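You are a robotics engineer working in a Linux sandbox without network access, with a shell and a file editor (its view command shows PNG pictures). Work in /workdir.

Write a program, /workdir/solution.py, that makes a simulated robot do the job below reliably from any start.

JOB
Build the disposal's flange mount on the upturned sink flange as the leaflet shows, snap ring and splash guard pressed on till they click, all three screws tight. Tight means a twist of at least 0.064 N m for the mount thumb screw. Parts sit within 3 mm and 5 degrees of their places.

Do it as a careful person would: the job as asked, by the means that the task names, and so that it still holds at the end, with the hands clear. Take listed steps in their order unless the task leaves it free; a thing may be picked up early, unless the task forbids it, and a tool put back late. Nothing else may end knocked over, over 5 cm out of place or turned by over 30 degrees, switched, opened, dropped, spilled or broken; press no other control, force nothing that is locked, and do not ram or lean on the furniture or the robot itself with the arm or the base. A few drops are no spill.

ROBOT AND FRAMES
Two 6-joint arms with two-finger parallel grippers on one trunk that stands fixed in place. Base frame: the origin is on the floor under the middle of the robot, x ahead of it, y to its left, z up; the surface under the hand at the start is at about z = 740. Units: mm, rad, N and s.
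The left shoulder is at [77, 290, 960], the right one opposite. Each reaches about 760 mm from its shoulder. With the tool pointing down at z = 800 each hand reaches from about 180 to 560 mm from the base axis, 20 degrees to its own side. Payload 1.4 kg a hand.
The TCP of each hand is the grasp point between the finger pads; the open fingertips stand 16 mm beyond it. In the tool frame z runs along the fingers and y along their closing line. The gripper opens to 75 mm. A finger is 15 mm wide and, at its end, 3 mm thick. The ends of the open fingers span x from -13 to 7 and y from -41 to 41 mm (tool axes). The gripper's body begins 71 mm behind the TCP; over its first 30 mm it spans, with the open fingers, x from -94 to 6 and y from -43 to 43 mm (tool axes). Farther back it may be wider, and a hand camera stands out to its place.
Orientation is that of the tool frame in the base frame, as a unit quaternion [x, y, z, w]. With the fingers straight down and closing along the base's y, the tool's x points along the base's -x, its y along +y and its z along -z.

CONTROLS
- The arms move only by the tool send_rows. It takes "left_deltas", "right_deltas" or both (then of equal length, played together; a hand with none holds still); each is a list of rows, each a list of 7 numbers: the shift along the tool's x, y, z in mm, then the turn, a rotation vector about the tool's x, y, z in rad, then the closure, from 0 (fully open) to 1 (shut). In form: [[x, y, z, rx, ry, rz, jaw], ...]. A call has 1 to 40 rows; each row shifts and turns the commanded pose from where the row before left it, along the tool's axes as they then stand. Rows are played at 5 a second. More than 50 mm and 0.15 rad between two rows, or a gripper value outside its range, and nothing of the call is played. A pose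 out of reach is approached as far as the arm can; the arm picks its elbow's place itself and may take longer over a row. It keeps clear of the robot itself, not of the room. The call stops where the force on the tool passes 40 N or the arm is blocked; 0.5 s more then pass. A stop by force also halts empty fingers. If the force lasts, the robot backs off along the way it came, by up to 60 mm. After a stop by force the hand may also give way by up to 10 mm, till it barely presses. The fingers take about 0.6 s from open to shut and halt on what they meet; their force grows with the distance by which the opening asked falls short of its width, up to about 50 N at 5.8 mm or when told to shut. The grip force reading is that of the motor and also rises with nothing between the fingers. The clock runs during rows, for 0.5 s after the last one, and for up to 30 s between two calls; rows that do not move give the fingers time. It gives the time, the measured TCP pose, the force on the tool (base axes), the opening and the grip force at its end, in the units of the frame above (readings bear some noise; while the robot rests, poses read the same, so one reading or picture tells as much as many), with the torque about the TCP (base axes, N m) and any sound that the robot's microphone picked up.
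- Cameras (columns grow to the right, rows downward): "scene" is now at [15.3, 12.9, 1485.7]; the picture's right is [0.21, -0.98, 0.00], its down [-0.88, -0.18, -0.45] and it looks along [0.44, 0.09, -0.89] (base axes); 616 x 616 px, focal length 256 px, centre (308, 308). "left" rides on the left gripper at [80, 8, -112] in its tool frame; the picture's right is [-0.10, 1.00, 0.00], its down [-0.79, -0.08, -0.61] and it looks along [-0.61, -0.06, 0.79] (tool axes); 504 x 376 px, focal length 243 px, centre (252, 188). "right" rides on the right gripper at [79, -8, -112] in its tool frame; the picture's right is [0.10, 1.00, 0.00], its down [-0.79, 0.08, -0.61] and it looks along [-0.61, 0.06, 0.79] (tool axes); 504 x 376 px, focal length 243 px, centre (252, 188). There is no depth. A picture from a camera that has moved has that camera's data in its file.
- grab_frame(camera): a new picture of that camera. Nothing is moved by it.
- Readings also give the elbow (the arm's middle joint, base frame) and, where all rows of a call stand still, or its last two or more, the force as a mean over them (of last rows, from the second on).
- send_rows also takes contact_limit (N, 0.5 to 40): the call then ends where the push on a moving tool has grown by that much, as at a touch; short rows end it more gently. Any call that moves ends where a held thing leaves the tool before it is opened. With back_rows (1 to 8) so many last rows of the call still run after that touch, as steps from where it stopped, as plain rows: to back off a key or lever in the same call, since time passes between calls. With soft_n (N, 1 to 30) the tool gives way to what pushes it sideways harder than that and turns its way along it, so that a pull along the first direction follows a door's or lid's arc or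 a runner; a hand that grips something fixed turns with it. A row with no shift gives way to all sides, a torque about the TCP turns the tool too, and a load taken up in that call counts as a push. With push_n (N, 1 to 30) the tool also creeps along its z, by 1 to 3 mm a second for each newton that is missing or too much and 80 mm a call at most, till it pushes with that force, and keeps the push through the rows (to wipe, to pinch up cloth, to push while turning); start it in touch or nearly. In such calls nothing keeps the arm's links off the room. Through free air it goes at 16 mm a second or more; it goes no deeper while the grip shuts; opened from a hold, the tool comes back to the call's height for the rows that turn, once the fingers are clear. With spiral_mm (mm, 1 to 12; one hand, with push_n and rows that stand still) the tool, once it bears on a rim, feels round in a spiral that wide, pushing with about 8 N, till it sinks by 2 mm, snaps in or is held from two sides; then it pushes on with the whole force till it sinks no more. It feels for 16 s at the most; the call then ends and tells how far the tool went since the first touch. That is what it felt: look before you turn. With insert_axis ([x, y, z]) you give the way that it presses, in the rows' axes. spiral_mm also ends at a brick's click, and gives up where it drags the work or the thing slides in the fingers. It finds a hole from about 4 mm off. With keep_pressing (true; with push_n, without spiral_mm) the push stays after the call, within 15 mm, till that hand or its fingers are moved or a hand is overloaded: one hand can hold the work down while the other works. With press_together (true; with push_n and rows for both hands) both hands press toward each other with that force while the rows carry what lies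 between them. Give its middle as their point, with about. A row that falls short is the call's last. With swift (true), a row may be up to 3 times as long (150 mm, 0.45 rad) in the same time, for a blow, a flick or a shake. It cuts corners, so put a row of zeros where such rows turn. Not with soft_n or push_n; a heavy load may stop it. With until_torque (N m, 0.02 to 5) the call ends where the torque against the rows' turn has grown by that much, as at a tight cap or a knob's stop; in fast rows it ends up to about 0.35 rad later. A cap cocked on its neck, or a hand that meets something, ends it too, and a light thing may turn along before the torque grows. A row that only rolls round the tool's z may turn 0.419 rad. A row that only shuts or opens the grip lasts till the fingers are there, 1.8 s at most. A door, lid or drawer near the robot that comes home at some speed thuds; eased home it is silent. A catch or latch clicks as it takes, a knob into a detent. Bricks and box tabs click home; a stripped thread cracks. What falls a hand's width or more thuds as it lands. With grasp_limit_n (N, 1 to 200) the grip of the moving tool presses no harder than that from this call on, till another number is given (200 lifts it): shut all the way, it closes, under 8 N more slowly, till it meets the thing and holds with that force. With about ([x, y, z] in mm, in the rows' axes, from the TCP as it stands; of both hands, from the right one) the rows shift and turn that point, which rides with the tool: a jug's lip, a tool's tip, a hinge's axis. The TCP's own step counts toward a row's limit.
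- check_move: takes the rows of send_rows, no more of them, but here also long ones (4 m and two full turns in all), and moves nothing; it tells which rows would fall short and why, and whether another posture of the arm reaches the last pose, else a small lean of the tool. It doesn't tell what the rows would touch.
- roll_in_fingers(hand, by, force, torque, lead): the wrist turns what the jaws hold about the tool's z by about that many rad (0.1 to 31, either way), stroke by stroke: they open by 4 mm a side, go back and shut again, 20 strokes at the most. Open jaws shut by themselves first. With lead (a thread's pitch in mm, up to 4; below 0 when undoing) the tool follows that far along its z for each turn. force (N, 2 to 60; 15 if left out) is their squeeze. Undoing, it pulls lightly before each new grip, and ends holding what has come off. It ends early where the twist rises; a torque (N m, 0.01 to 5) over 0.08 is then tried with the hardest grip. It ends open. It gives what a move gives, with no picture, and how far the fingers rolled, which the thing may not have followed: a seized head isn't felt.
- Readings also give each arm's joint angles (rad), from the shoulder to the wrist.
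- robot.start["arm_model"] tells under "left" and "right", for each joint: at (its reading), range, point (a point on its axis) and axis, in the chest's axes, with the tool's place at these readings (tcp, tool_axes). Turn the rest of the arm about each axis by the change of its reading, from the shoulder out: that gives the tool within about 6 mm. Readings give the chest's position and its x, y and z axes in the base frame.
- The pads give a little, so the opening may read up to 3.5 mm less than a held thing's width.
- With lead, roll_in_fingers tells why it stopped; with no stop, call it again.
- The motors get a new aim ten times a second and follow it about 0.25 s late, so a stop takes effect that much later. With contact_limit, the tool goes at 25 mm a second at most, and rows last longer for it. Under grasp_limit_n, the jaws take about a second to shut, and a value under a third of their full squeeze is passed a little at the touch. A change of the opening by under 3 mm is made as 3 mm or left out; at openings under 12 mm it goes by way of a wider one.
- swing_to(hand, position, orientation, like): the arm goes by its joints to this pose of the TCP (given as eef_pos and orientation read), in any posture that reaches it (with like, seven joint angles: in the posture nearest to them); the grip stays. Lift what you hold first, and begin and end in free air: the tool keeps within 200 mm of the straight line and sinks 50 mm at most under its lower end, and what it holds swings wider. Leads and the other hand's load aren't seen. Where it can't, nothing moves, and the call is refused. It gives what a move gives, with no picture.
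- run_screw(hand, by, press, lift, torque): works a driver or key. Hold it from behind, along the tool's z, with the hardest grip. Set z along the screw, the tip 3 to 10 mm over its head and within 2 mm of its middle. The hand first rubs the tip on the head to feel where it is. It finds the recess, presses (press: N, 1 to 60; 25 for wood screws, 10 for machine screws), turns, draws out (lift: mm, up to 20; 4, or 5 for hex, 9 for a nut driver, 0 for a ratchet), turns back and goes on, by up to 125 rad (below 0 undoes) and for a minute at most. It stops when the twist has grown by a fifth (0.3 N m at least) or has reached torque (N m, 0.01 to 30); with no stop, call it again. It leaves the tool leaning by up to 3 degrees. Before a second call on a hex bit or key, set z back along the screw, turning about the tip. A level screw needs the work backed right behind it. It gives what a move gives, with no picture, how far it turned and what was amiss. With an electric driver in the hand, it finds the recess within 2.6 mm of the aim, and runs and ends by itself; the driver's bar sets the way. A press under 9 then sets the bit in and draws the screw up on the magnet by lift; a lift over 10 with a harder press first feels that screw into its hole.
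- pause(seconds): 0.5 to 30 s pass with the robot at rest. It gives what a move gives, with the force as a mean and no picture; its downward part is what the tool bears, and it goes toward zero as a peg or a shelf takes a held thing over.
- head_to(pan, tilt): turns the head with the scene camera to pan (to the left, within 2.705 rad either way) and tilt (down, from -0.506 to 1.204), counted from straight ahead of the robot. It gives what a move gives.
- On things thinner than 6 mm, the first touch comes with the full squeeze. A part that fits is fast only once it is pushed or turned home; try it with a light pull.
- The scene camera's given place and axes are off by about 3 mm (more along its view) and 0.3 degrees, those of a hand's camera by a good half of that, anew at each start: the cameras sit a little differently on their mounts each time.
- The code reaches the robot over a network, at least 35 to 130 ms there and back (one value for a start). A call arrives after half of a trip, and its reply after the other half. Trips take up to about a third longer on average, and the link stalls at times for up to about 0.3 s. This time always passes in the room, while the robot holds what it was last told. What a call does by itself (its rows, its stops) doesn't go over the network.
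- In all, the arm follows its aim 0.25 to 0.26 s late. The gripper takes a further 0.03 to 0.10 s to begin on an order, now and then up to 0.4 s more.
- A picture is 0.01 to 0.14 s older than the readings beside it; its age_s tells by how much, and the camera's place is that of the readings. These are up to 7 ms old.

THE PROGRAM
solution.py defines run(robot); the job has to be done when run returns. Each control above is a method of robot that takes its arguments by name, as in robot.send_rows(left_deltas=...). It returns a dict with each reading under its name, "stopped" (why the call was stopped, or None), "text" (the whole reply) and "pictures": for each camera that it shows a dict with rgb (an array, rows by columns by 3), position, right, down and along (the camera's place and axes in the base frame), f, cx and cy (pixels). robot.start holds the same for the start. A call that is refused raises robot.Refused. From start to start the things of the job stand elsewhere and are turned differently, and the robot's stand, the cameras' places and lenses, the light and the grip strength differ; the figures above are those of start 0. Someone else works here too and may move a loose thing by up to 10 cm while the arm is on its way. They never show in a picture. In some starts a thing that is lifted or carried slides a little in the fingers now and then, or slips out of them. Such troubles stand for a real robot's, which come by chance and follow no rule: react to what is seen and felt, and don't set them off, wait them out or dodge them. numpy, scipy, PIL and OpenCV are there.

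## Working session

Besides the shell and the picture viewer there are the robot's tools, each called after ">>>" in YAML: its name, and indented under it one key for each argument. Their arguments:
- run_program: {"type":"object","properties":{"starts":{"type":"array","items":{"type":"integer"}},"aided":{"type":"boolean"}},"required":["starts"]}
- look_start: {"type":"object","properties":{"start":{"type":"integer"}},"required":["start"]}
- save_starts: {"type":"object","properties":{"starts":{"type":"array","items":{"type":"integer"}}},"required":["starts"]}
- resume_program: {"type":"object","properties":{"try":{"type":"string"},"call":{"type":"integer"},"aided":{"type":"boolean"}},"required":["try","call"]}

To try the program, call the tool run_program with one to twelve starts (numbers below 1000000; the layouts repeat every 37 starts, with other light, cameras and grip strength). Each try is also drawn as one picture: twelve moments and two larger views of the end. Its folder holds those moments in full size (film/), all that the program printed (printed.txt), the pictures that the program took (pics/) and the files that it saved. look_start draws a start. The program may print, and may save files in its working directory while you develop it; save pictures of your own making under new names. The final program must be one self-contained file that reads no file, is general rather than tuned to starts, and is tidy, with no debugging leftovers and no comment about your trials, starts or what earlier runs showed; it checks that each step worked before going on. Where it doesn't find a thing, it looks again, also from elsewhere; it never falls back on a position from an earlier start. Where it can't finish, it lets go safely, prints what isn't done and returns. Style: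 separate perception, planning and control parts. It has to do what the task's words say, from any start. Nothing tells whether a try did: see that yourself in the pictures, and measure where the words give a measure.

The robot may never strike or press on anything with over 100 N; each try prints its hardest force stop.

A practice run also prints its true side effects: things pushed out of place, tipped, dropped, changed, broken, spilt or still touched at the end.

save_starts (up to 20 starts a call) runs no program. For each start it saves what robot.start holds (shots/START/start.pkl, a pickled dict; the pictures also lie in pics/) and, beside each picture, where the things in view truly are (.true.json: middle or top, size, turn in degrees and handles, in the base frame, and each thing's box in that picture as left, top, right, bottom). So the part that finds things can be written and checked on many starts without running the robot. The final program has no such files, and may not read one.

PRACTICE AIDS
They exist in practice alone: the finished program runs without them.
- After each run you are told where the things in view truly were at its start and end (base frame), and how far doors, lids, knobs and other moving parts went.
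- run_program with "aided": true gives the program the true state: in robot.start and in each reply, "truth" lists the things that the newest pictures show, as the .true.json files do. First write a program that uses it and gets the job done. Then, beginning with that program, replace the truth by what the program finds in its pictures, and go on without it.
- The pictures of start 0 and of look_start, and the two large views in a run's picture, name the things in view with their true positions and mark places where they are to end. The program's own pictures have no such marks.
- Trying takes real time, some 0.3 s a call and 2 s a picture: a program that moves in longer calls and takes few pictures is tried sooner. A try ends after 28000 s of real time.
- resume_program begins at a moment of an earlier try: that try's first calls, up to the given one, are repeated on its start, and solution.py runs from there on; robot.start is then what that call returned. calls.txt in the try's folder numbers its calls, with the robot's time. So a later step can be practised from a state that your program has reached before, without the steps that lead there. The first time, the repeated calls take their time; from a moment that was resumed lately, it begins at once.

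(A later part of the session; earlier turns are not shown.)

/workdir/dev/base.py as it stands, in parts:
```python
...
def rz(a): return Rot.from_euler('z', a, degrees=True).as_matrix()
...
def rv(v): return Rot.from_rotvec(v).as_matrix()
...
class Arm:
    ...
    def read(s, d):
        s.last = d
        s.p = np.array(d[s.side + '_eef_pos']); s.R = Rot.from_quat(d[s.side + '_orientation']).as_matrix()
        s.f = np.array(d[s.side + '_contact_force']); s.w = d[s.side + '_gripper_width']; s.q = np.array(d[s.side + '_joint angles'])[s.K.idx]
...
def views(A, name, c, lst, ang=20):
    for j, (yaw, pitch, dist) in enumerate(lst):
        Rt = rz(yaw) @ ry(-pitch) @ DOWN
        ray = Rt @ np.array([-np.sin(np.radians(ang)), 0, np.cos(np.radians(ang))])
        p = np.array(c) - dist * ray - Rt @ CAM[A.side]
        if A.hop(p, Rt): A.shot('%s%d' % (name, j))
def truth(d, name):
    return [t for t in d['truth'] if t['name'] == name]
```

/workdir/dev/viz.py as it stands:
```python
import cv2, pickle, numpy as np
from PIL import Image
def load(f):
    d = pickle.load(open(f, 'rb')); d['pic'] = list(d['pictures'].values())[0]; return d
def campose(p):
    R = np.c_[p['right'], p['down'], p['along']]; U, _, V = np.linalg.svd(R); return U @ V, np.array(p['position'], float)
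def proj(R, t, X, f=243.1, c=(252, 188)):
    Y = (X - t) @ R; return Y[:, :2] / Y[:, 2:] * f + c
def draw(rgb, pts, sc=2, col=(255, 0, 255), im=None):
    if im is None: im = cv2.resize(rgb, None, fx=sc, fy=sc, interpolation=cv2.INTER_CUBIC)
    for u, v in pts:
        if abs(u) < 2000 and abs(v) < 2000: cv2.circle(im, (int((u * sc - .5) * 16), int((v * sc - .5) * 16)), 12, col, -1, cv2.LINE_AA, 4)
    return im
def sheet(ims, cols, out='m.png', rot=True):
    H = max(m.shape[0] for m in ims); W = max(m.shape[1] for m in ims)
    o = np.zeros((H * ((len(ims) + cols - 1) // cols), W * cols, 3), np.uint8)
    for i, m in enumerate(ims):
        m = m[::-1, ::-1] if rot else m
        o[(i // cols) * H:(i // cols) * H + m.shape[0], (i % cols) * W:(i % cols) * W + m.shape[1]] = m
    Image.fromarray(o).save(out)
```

View /workdir/m.png

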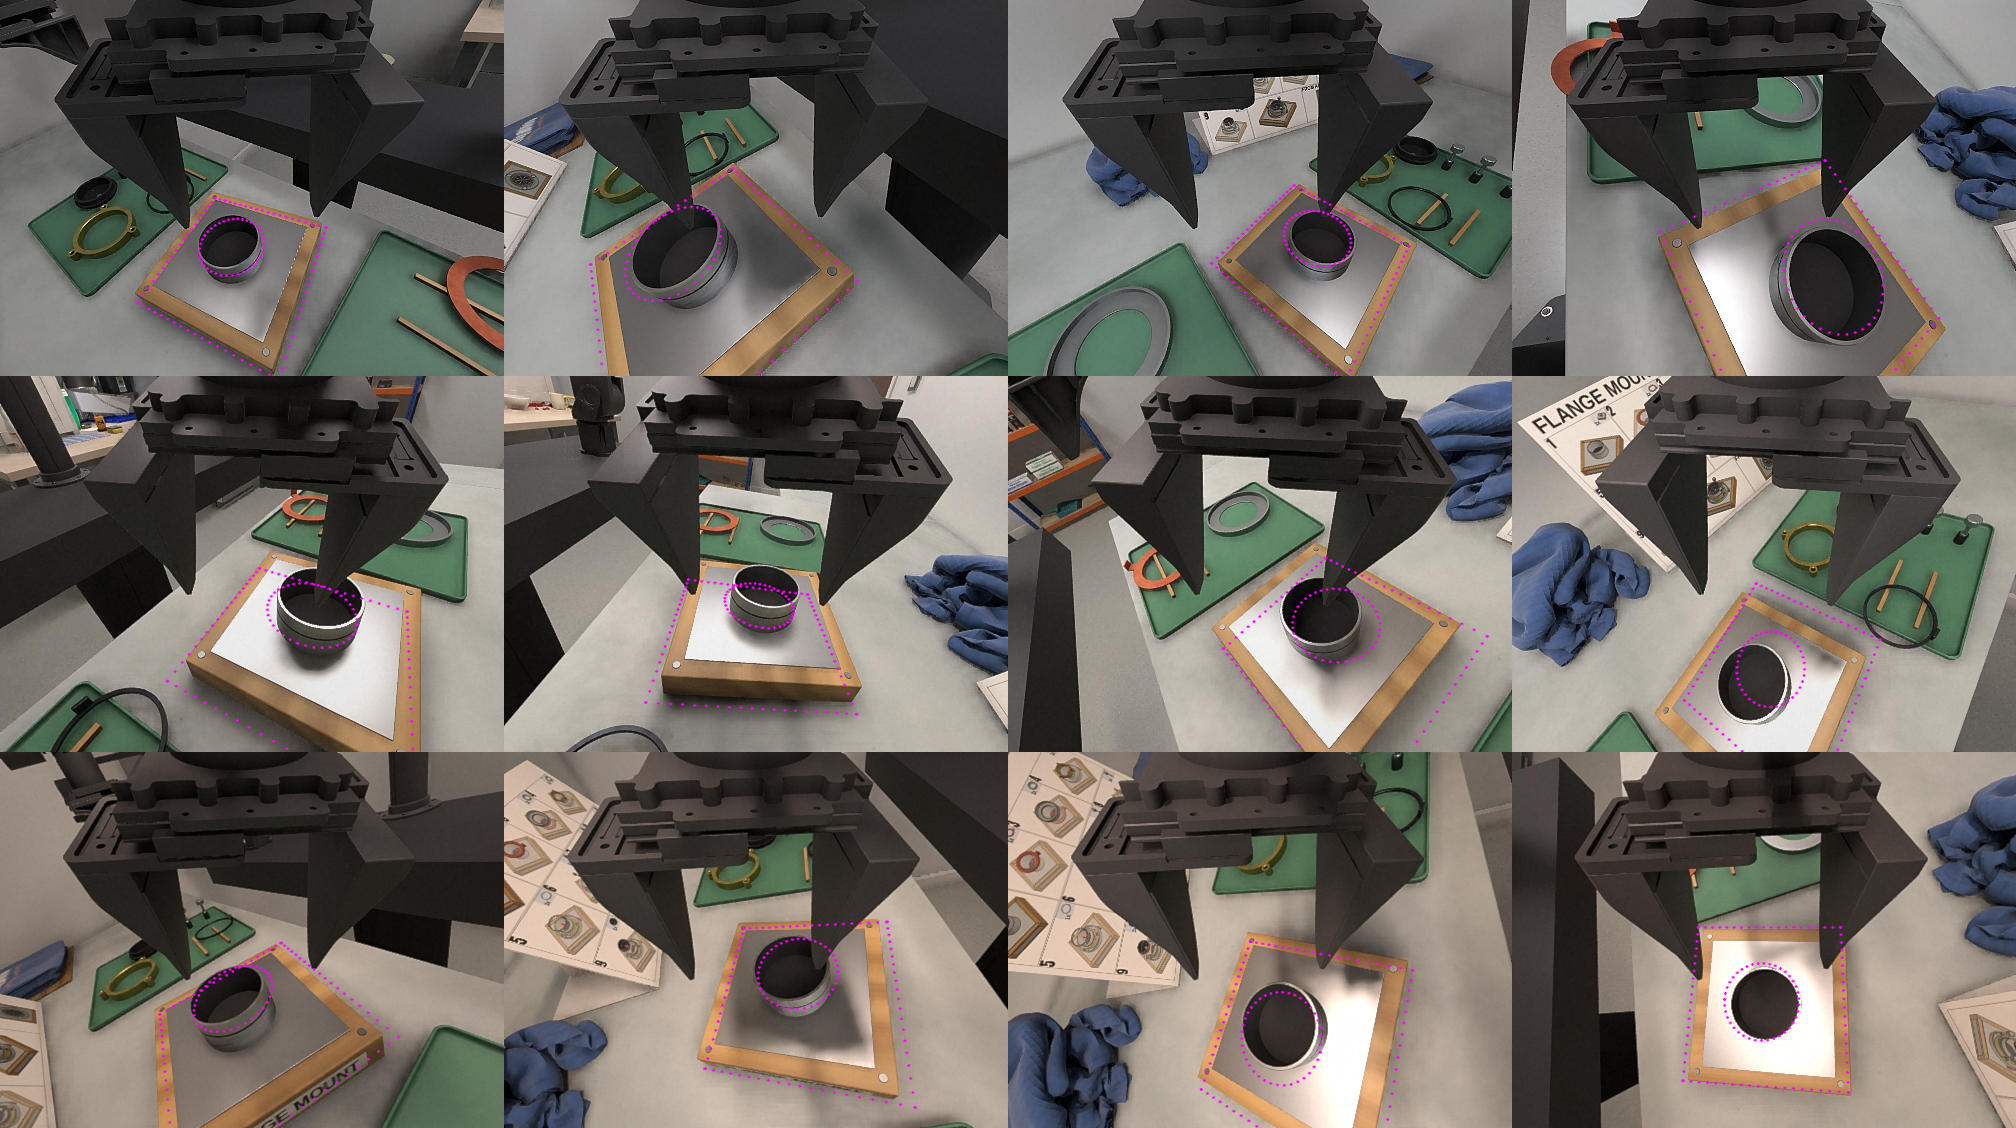

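View /workdir/m2.png

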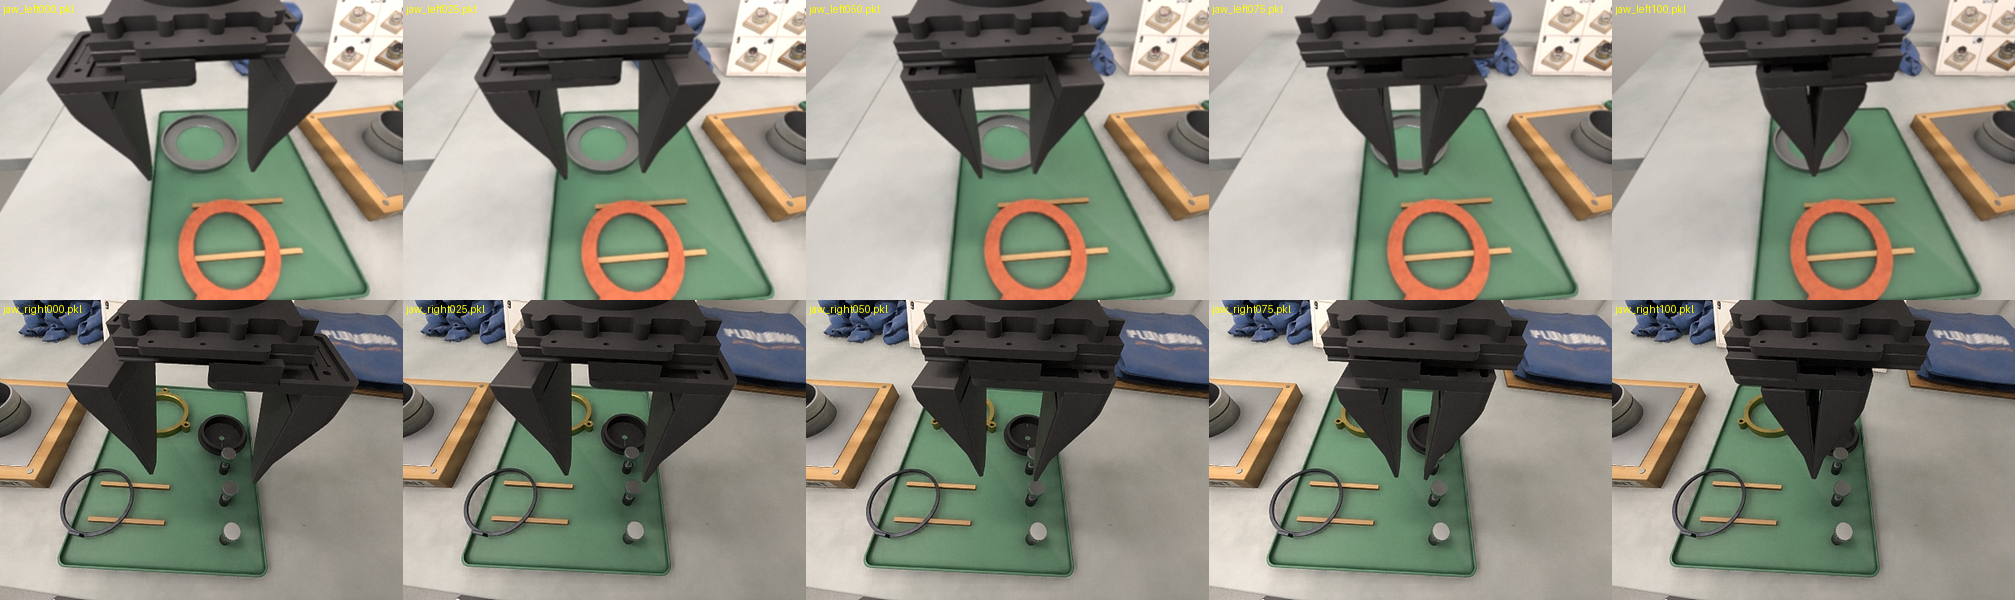

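```bash
cd /workdir; cat > dev/t.py <<'E'
exec(open('dev/base.py').read()); exec(open('dev/viz.py').read())
import glob
ims=[]
for side in ('left','right'):
    fs=sorted(glob.glob(f'runs/007_start17/{side}??.pkl'))
    A=np.array([load(f)['pic']['rgb'] for f in fs]).astype(np.float32)
    m=np.percentile(A,70,axis=0)
    ims.append(cv2.resize((255*(m/255)**0.6).astype(np.uint8),None,fx=2,fy=2,interpolation=cv2.INTER_CUBIC))
    d=load(f'runs/007_start17/jaw_{side}100.pkl')
    ims.append(cv2.resize((255*(d['pic']['rgb']/255)**0.6).astype(np.uint8),None,fx=2,fy=2,interpolation=cv2.INTER_CUBIC))
    R,t=campose(d['pic']); print(d['R'].T@(t-d['p']), (d['R'].T@R).T.round(4).tolist())
for m in ims:
    for x in range(0,504,50): cv2.line(m,(2*x,0),(2*x,751),(0,255,255),1); cv2.putText(m,str(x),(2*x+2,12),0,0.4,(255,255,0))
    for y in range(0,376,50): cv2.line(m,(0,2*y),(1007,2*y),(0,255,255),1); cv2.putText(m,str(y),(2,2*y+12),0,0.4,(255,255,0))
sheet(ims,2,rot=False)
E
python3 dev/t.py
```

```text
[  79.39    7.15 -112.83] [[-0.0986, 0.9951, -0.0007], [-0.7875, -0.0785, -0.6113], [-0.6084, -0.0597, 0.7914]]
[  78.7    -8.4  -112.64] [[0.0971, 0.9953, 0.0011], [-0.7867, 0.0774, -0.6125], [-0.6097, 0.0586, 0.7905]]
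```

View /workdir/m.png

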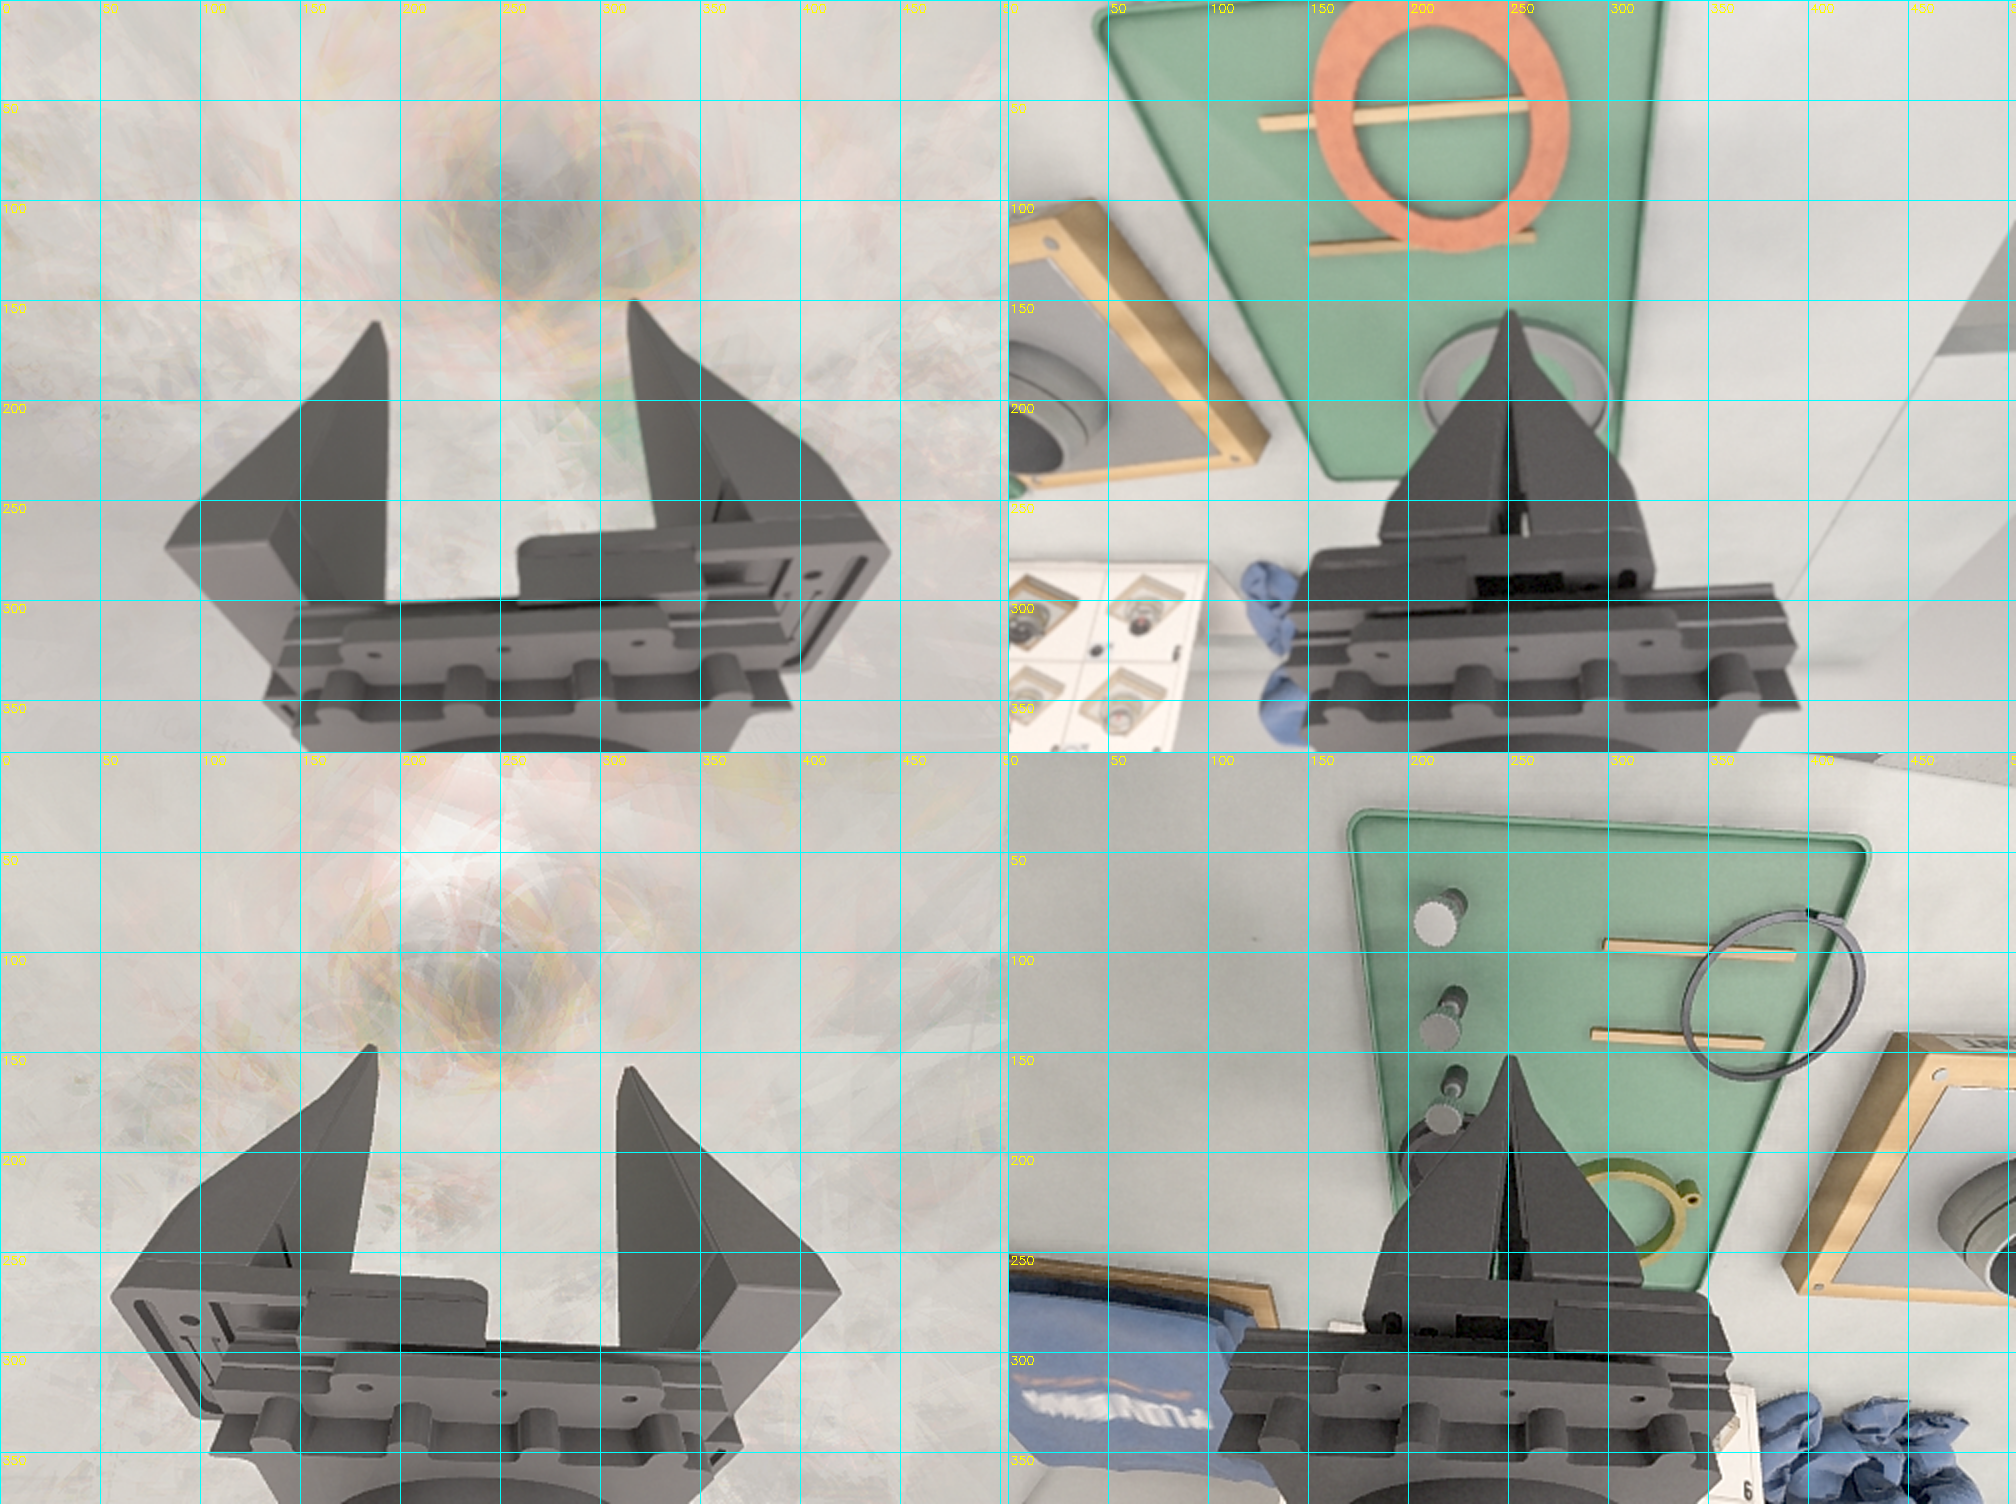

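```bash
cd /workdir; cat > dev/fit.py <<'E'
import cv2, numpy as np
from scipy.optimize import least_squares
OPEN = np.array([(188,160),(165,190),(95,252),(82,274),(130,345),(150,376),(370,376),(410,335),(446,276),(412,230),(340,175),(317,149),(313,165),(328,262),(258,268),(258,300),(194,300),(194,175)], float)
SHUT = np.array([(250,155),(238,182),(188,245),(148,278),(130,345),(150,376),(385,376),(398,335),(385,290),(312,238),(264,182),(253,155),(250,170),(252,262),(252,268),(252,300),(252,300),(252,170)], float)
def hand_mask(side, w, grow=5):
    poly = SHUT + (OPEN - SHUT) * w / 75
    if side == 'right': poly = poly * [-1, 1] + [504, 0]
    m = np.zeros((376, 504), np.uint8); cv2.fillPoly(m, [np.round(poly).astype(np.int32)], 1)
    return cv2.dilate(m, cv2.getStructuringElement(cv2.MORPH_ELLIPSE, (2 * grow + 1,) * 2))
class View:
    def __init__(s, d):
        p = d['pic']; s.d = d; s.rgb = p['rgb']; s.R, s.t = campose(p); s.f = p['f']
        im = cv2.GaussianBlur(s.rgb.astype(np.float32), (0, 0), 0.6)
        tot = im.sum(2) + 30
        s.ch = np.dstack([im.mean(2) / 255, (im[..., 0] - im[..., 2]) / tot, (im[..., 1] - .5 * im[..., 0] - .5 * im[..., 2]) / tot]).astype(np.float32)
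        s.bad = hand_mask(d['side'], d['w']); s.bad[:3] = s.bad[-3:] = 1; s.bad[:, :3] = s.bad[:, -3:] = 1
    def free(s, uv):
        i = np.clip(uv.astype(int), 0, [503, 375]); return s.bad[i[:, 1], i[:, 0]] == 0
def circle(r, z, c=(0, 0), n=None, w=None, face='top', inner=False):
    n = n or max(12, int(r * 2))
    a = np.arange(n) * 2 * np.pi / n; e = np.c_[np.cos(a), np.sin(a), 0 * a]
    return dict(P=r * e + [c[0], c[1], z], T=np.c_[-e[:, 1], e[:, 0], 0 * a], N=-e if inner else e, w=w, face=face)
def line(a, b, N, n=20, w=None, face='top'):
    a, b = np.array(a, float), np.array(b, float); s = (np.arange(n)[:, None] + 1) / (n + 1)
    return dict(P=a + s * (b - a), T=np.tile((b - a) / np.linalg.norm(b - a), (n, 1)), N=np.tile(np.array(N, float), (n, 1)), w=w, face=face)
def square(h, z, hy=None, **k):
    hy = hy or h
    return [line([h, -hy, z], [h, hy, z], [1, 0, 0], **k), line([-h, -hy, z], [-h, hy, z], [-1, 0, 0], **k), line([-h, hy, z], [h, hy, z], [0, 1, 0], **k), line([-h, -hy, z], [h, -hy, z], [0, -1, 0], **k)]
def join(cs):
    m = {k: np.vstack([c[k] for c in cs]) for k in 'PTN'}
    m['W'] = np.vstack([np.tile(c['w'] if c['w'] is not None else [0, 0, 0], (len(c['P']), 1)) for c in cs]).astype(float)
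    m['face'] = np.concatenate([[c['face']] * len(c['P']) for c in cs]); m['id'] = np.concatenate([[i] * len(c['P']) for i, c in enumerate(cs)])
    return m
def hidden(P, eye, rings, eps=0.3):
    out = np.zeros(len(P), bool); D = eye - P
    for cx, cy, ri, ro, z0, z1 in rings:
        dz = np.where(np.abs(D[:, 2]) < 1e-6, 1e-6, D[:, 2])
        ta, tb = (z0 + eps - P[:, 2]) / dz, (z1 - eps - P[:, 2]) / dz
        t0, t1 = np.maximum(np.minimum(ta, tb), 0), np.minimum(np.maximum(ta, tb), 1)
        p = P[:, :2] - [cx, cy]; d = D[:, :2]
        tm = np.clip(-(p * d).sum(1) / ((d * d).sum(1) + 1e-9), t0, t1)
        rad = lambda t: np.linalg.norm(p + d * t[:, None], axis=1)
        out |= (t1 > t0) & (rad(tm) < ro - eps) & (np.maximum(rad(t0), rad(t1)) > ri + eps)
    return out
def measure(v, m, rings, Ro, to, Rc, tc, sigma):
    eye = Ro.T @ (tc - to)
    facing = ((eye - m['P']) * m['N']).sum(1) / np.linalg.norm(eye - m['P'], axis=1)
    ok = ~hidden(m['P'], eye, rings) & np.where(m['face'] == 'bottom', facing > 0.03, np.where(m['face'] == 'sil', facing < 0, True))
    X = m['P'] @ Ro.T + to
    uv = proj(Rc, tc, X, v.f); tt = proj(Rc, tc, X + m['T'] @ Ro.T * .1, v.f) - uv; out = proj(Rc, tc, X + m['N'] @ Ro.T * .1, v.f) - uv
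    n = tt[:, ::-1] * [1, -1]; n /= np.linalg.norm(n, axis=1)[:, None]; n *= np.sign((n * out).sum(1))[:, None]
    ok &= v.free(uv) & (((X - tc) @ Rc)[:, 2] > 20)
    i = np.nonzero(ok)[0]
    if len(i) == 0: return i, uv[i], n[i], np.zeros(0)
    ss = np.arange(-np.ceil(2.5 * sigma) - 1.5, np.ceil(2.5 * sigma) + 1.6, 0.5)
    G = (uv[i, None] + ss[None, :, None] * n[i, None] - 0.5).astype(np.float32)
    tn = (n[i][:, ::-1] * [1, -1])[:, None].astype(np.float32)
    pr = sum(cv2.remap(v.ch, G + k * tn, None, cv2.INTER_CUBIC, borderMode=cv2.BORDER_REPLICATE) for k in (-1, 0, 1)) / 3
    g = pr[:, :-2] - pr[:, 2:]; ss = ss[1:-1]
    W = m['W'][i]
    r = np.where(W.any(1)[:, None], (g * W[:, None]).sum(2), np.linalg.norm(g, axis=2))
    pk = (r[:, 1:-1] >= r[:, :-2]) & (r[:, 1:-1] > r[:, 2:]) & (r[:, 1:-1] > 0.012)
    sc = np.where(pk, np.sqrt(np.abs(r[:, 1:-1])) * np.exp(-.5 * (ss[1:-1] / sigma) ** 2), 0)
    j = sc.argmax(1) + 1; k = np.arange(len(i)); good = sc.max(1) > 0
    a, b, c = r[k, j - 1], r[k, j], r[k, j + 1]
    s = ss[j] + 0.25 * (a - c) / np.minimum(a - 2 * b + c, -1e-9)
    return i[good], (uv[i] + s[:, None] * n[i])[good], n[i][good], np.minimum(1, b / 0.04)[good]
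def fit(views, model, x0, pose, cam, sigmas=(4, 2.5, 1.5, 1, 1), prior=None):
    x = np.array(x0, float)
    for sg in sigmas:
        m, rings = model(x)
        M = [measure(v, m, rings, *pose(x, k), *cam(x, k), sg) for k, v in enumerate(views)]
        def res(x):
            m, _ = model(x); out = []
            for k, (i, uv, n, w) in enumerate(M):
                Ro, to = pose(x, k)
                out.append(((proj(*cam(x, k), m['P'][i] @ Ro.T + to, views[k].f) - uv) * n).sum(1) * w)
            return np.concatenate(out + ([prior(x)] if prior else []))
        r = least_squares(res, x, loss='cauchy', f_scale=max(0.3, sg * 0.3), x_scale='jac', max_nfev=8); x = r.x
    return x, r, M
E
cat > dev/t.py <<'E'
exec(open('dev/base.py').read()); exec(open('dev/viz.py').read()); exec(open('dev/fit.py').read())
import glob,functools
WOOD=[0,1,0]
def board(g):
    h,a,t,ri,ro,top=g
    cs=square(100,h,w=WOOD,face='sil')+square(100,0,w=WOOD,face='bottom')+square(a,h+t,w=[0,-1,0],face='sil')+square(a,h,w=[0,-1,0],face='bottom')+[circle(ri,top,inner=True,w=[1,0,0]),circle(ro,top)]
    return join(cs),[(0,0,ri,ro,h,top)]
G=[28,84,1,39,42,74]
M0=board(G)
def coarse(v,Ro,to):
    wood=cv2.GaussianBlur(np.clip((v.ch[...,1]-np.median(v.ch[...,1]))/0.12,0,1),(0,0),1.5)
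    P=np.vstack([c['P'] for c in square(93,28)]); Q=np.vstack([c['P'] for c in square(75,28)])
    a,b=proj(v.R,v.t,P@Ro.T+to),proj(v.R,v.t,Q@Ro.T+to)
    best=(-9,)
    for roll in np.radians([-6,-3,0,3,6]):
      for dy in range(-36,37,2):
        for dx in range(-36,37,2):
            Rc=v.R@rv([dy/243,-dx/243,roll])
            uv=proj(Rc,v.t,np.vstack([P,Q])@Ro.T+to); i=np.clip(uv.astype(int),0,[503,375]); val=wood[i[:,1],i[:,0]]*v.free(uv)
            s=val[:80].sum()-val[80:].sum()
            if s>best[0]: best=(s,Rc)
    return best[1]
out={};ims=[]
for f in sorted(glob.glob('runs/007_*/[lr]*[0-9][0-9].pkl')):
    if 'jaw' in f: continue
    d=load(f); v=View(d); t=truth(d,'upturned sink flange')[0]
    Ro,to=rz(t['yaw']),np.array([*t['centre'][:2],740.])
    R1=coarse(v,Ro,to)
    cam=lambda x,k:(R1@rv(x[:3]/300),v.t+x[3:])
    x,r,M=fit([v],lambda x:M0,np.zeros(6),lambda x,k:(Ro,to),cam)
    out[f]=cam(x,0)
    if len(ims)<12 and np.random.rand()<0.1: ims.append(draw(v.rgb,M[0][1],1))
pickle.dump(out,open('dev/cams0.pkl','wb'))
sheet(ims,4)
E
time python3 dev/t.py
```

```text
real	1m17.562s
user	1m16.759s
sys	0m0.632s
```

View /workdir/m.png

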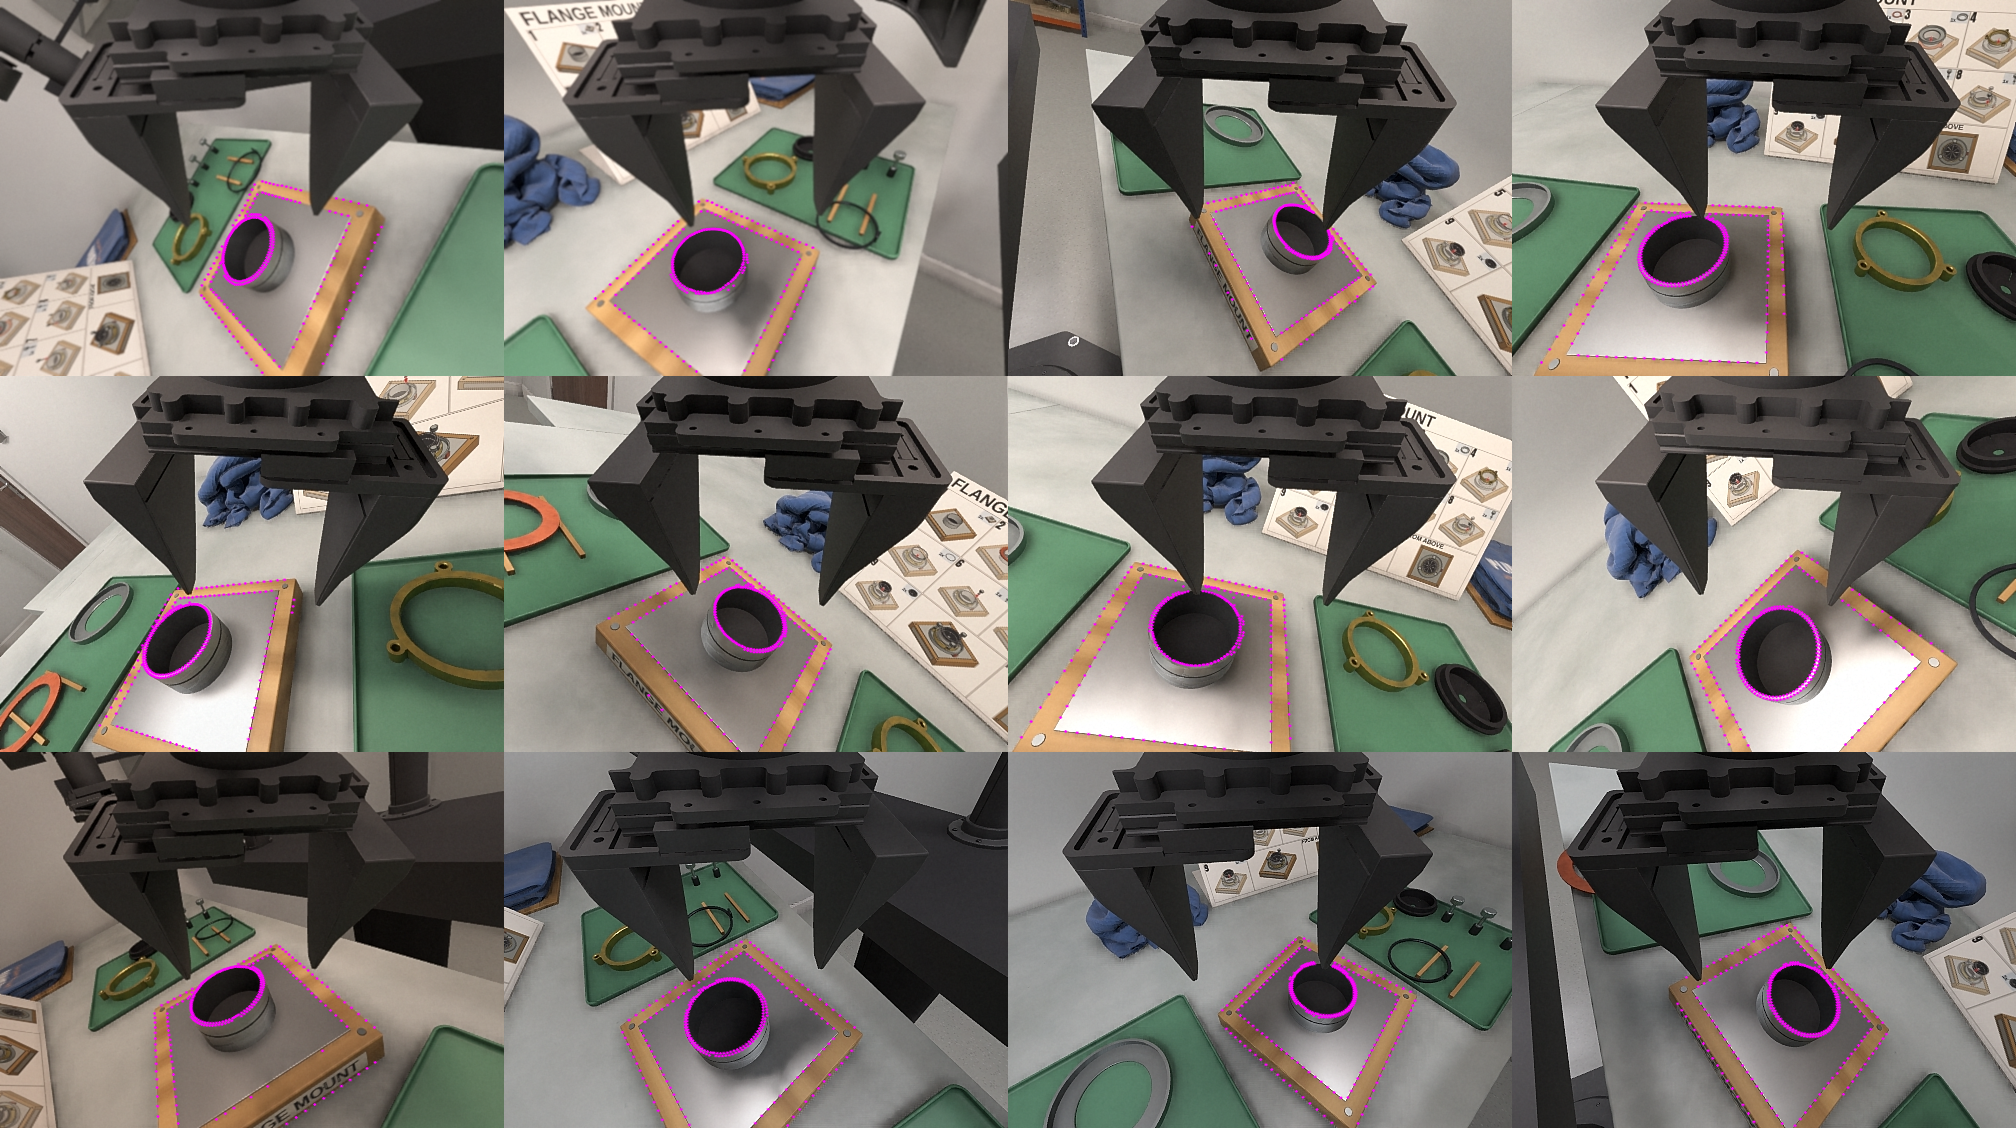

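```bash
cd /workdir; cat > dev/t.py <<'E'
exec(open('dev/base.py').read()); exec(open('dev/viz.py').read()); exec(open('dev/fit.py').read())
import functools
WOOD=[0,1,0]
@functools.lru_cache(64)
def board(g):
    h,a,t,ri,ro,top,hb,gz=g
    cs=square(100,h,w=WOOD,face='sil')+square(hb,0,w=WOOD,face='bottom')+square(a,h+t,w=[0,-1,0],face='sil')+square(a,h,w=[0,-1,0],face='bottom')+[circle(ri,top,inner=True,w=[1,0,0],n=60),circle(ro,top,n=60)]
    return join(cs),[(0,0,ri,ro,h,top)]
G=np.array([28,84,1,39,42,74,100,60.])
C=pickle.load(open('dev/cams0.pkl','rb'))
for key in ('start7/left','start7/right','start17/left','start17/right','start36/left','start36/right'):
    fs=[f for f in C if key in f][::3]
    V=[View(load(f)) for f in fs]; t=truth(V[0].d,'upturned sink flange')[0]
    Ro,to=rz(t['yaw']),np.array([*t['centre'][:2],740.])
    cam=lambda x,k:(C[fs[k]][0]@rv(x[8+6*k:11+6*k]/300),C[fs[k]][1]+x[11+6*k:14+6*k])
    x,r,M=fit(V,lambda x:board(tuple(x[:8])),np.r_[G,np.zeros(6*len(V))],lambda x,k:(Ro,to),cam,(3,2,1.5,1,1),prior=lambda x:np.r_[(x[6]-100)*10,x[7]-60])
    print(key,x[:8],np.median(np.abs(r.fun)))
E
time python3 dev/t.py
```

```text
start7/left [31.01 81.68  2.13 38.93 38.93 73.84 99.99 60.  ] 0.09411286379725348
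start7/right [32.45 82.38  2.37 38.63 38.62 75.16 99.52 60.  ] 0.14430549429433975
start17/left [33.3  81.91  2.02 38.64 38.64 76.23 99.18 60.  ] 0.13934026173400305
start17/right [37.23 81.85  2.15 38.93 38.93 79.73 98.01 60.  ] 0.1285778184702882
start36/left [34.77 81.93  1.36 38.87 38.87 77.41 99.01 60.  ] 0.1041957442573062
start36/right [36.4  82.5   1.6  38.65 38.65 78.46 98.64 60.  ] 0.12494046774732667
real	0m10.954s
user	0m20.128s
sys	0m0.248s
```

```bash
cd /workdir; cat > dev/t.py <<'E'
exec(open('dev/base.py').read()); exec(open('dev/viz.py').read()); exec(open('dev/fit.py').read())
C=pickle.load(open('dev/cams0.pkl','rb'))
L=[]
for f,(R,t) in C.items():
    if 'start17/right' in f or 'start7/left' in f:
        d=load(f); tr=truth(d,'upturned sink flange')[0]; c=np.array([*tr['centre'][:2],800.])
        e=t-c; el=np.degrees(np.arcsin(e[2]/np.linalg.norm(e))); L.append((np.linalg.norm(e)+el*2,f,c))
ims=[]
for _,f,c in sorted(L,key=lambda x:x[0])[:6]:
    u,v=proj(*C[f],c[None])[0].astype(int); rgb=np.pad(load(f)['pic']['rgb'],((80,80),(80,80),(0,0)))
    ims.append(cv2.resize(rgb[v+10:v+150,u+10:u+150],None,fx=4.5,fy=4.5,interpolation=cv2.INTER_CUBIC))
sheet(ims,3)
E
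time python3 dev/t.py
```

```text
real	0m1.568s
user	0m1.637s
sys	0m0.096s
```

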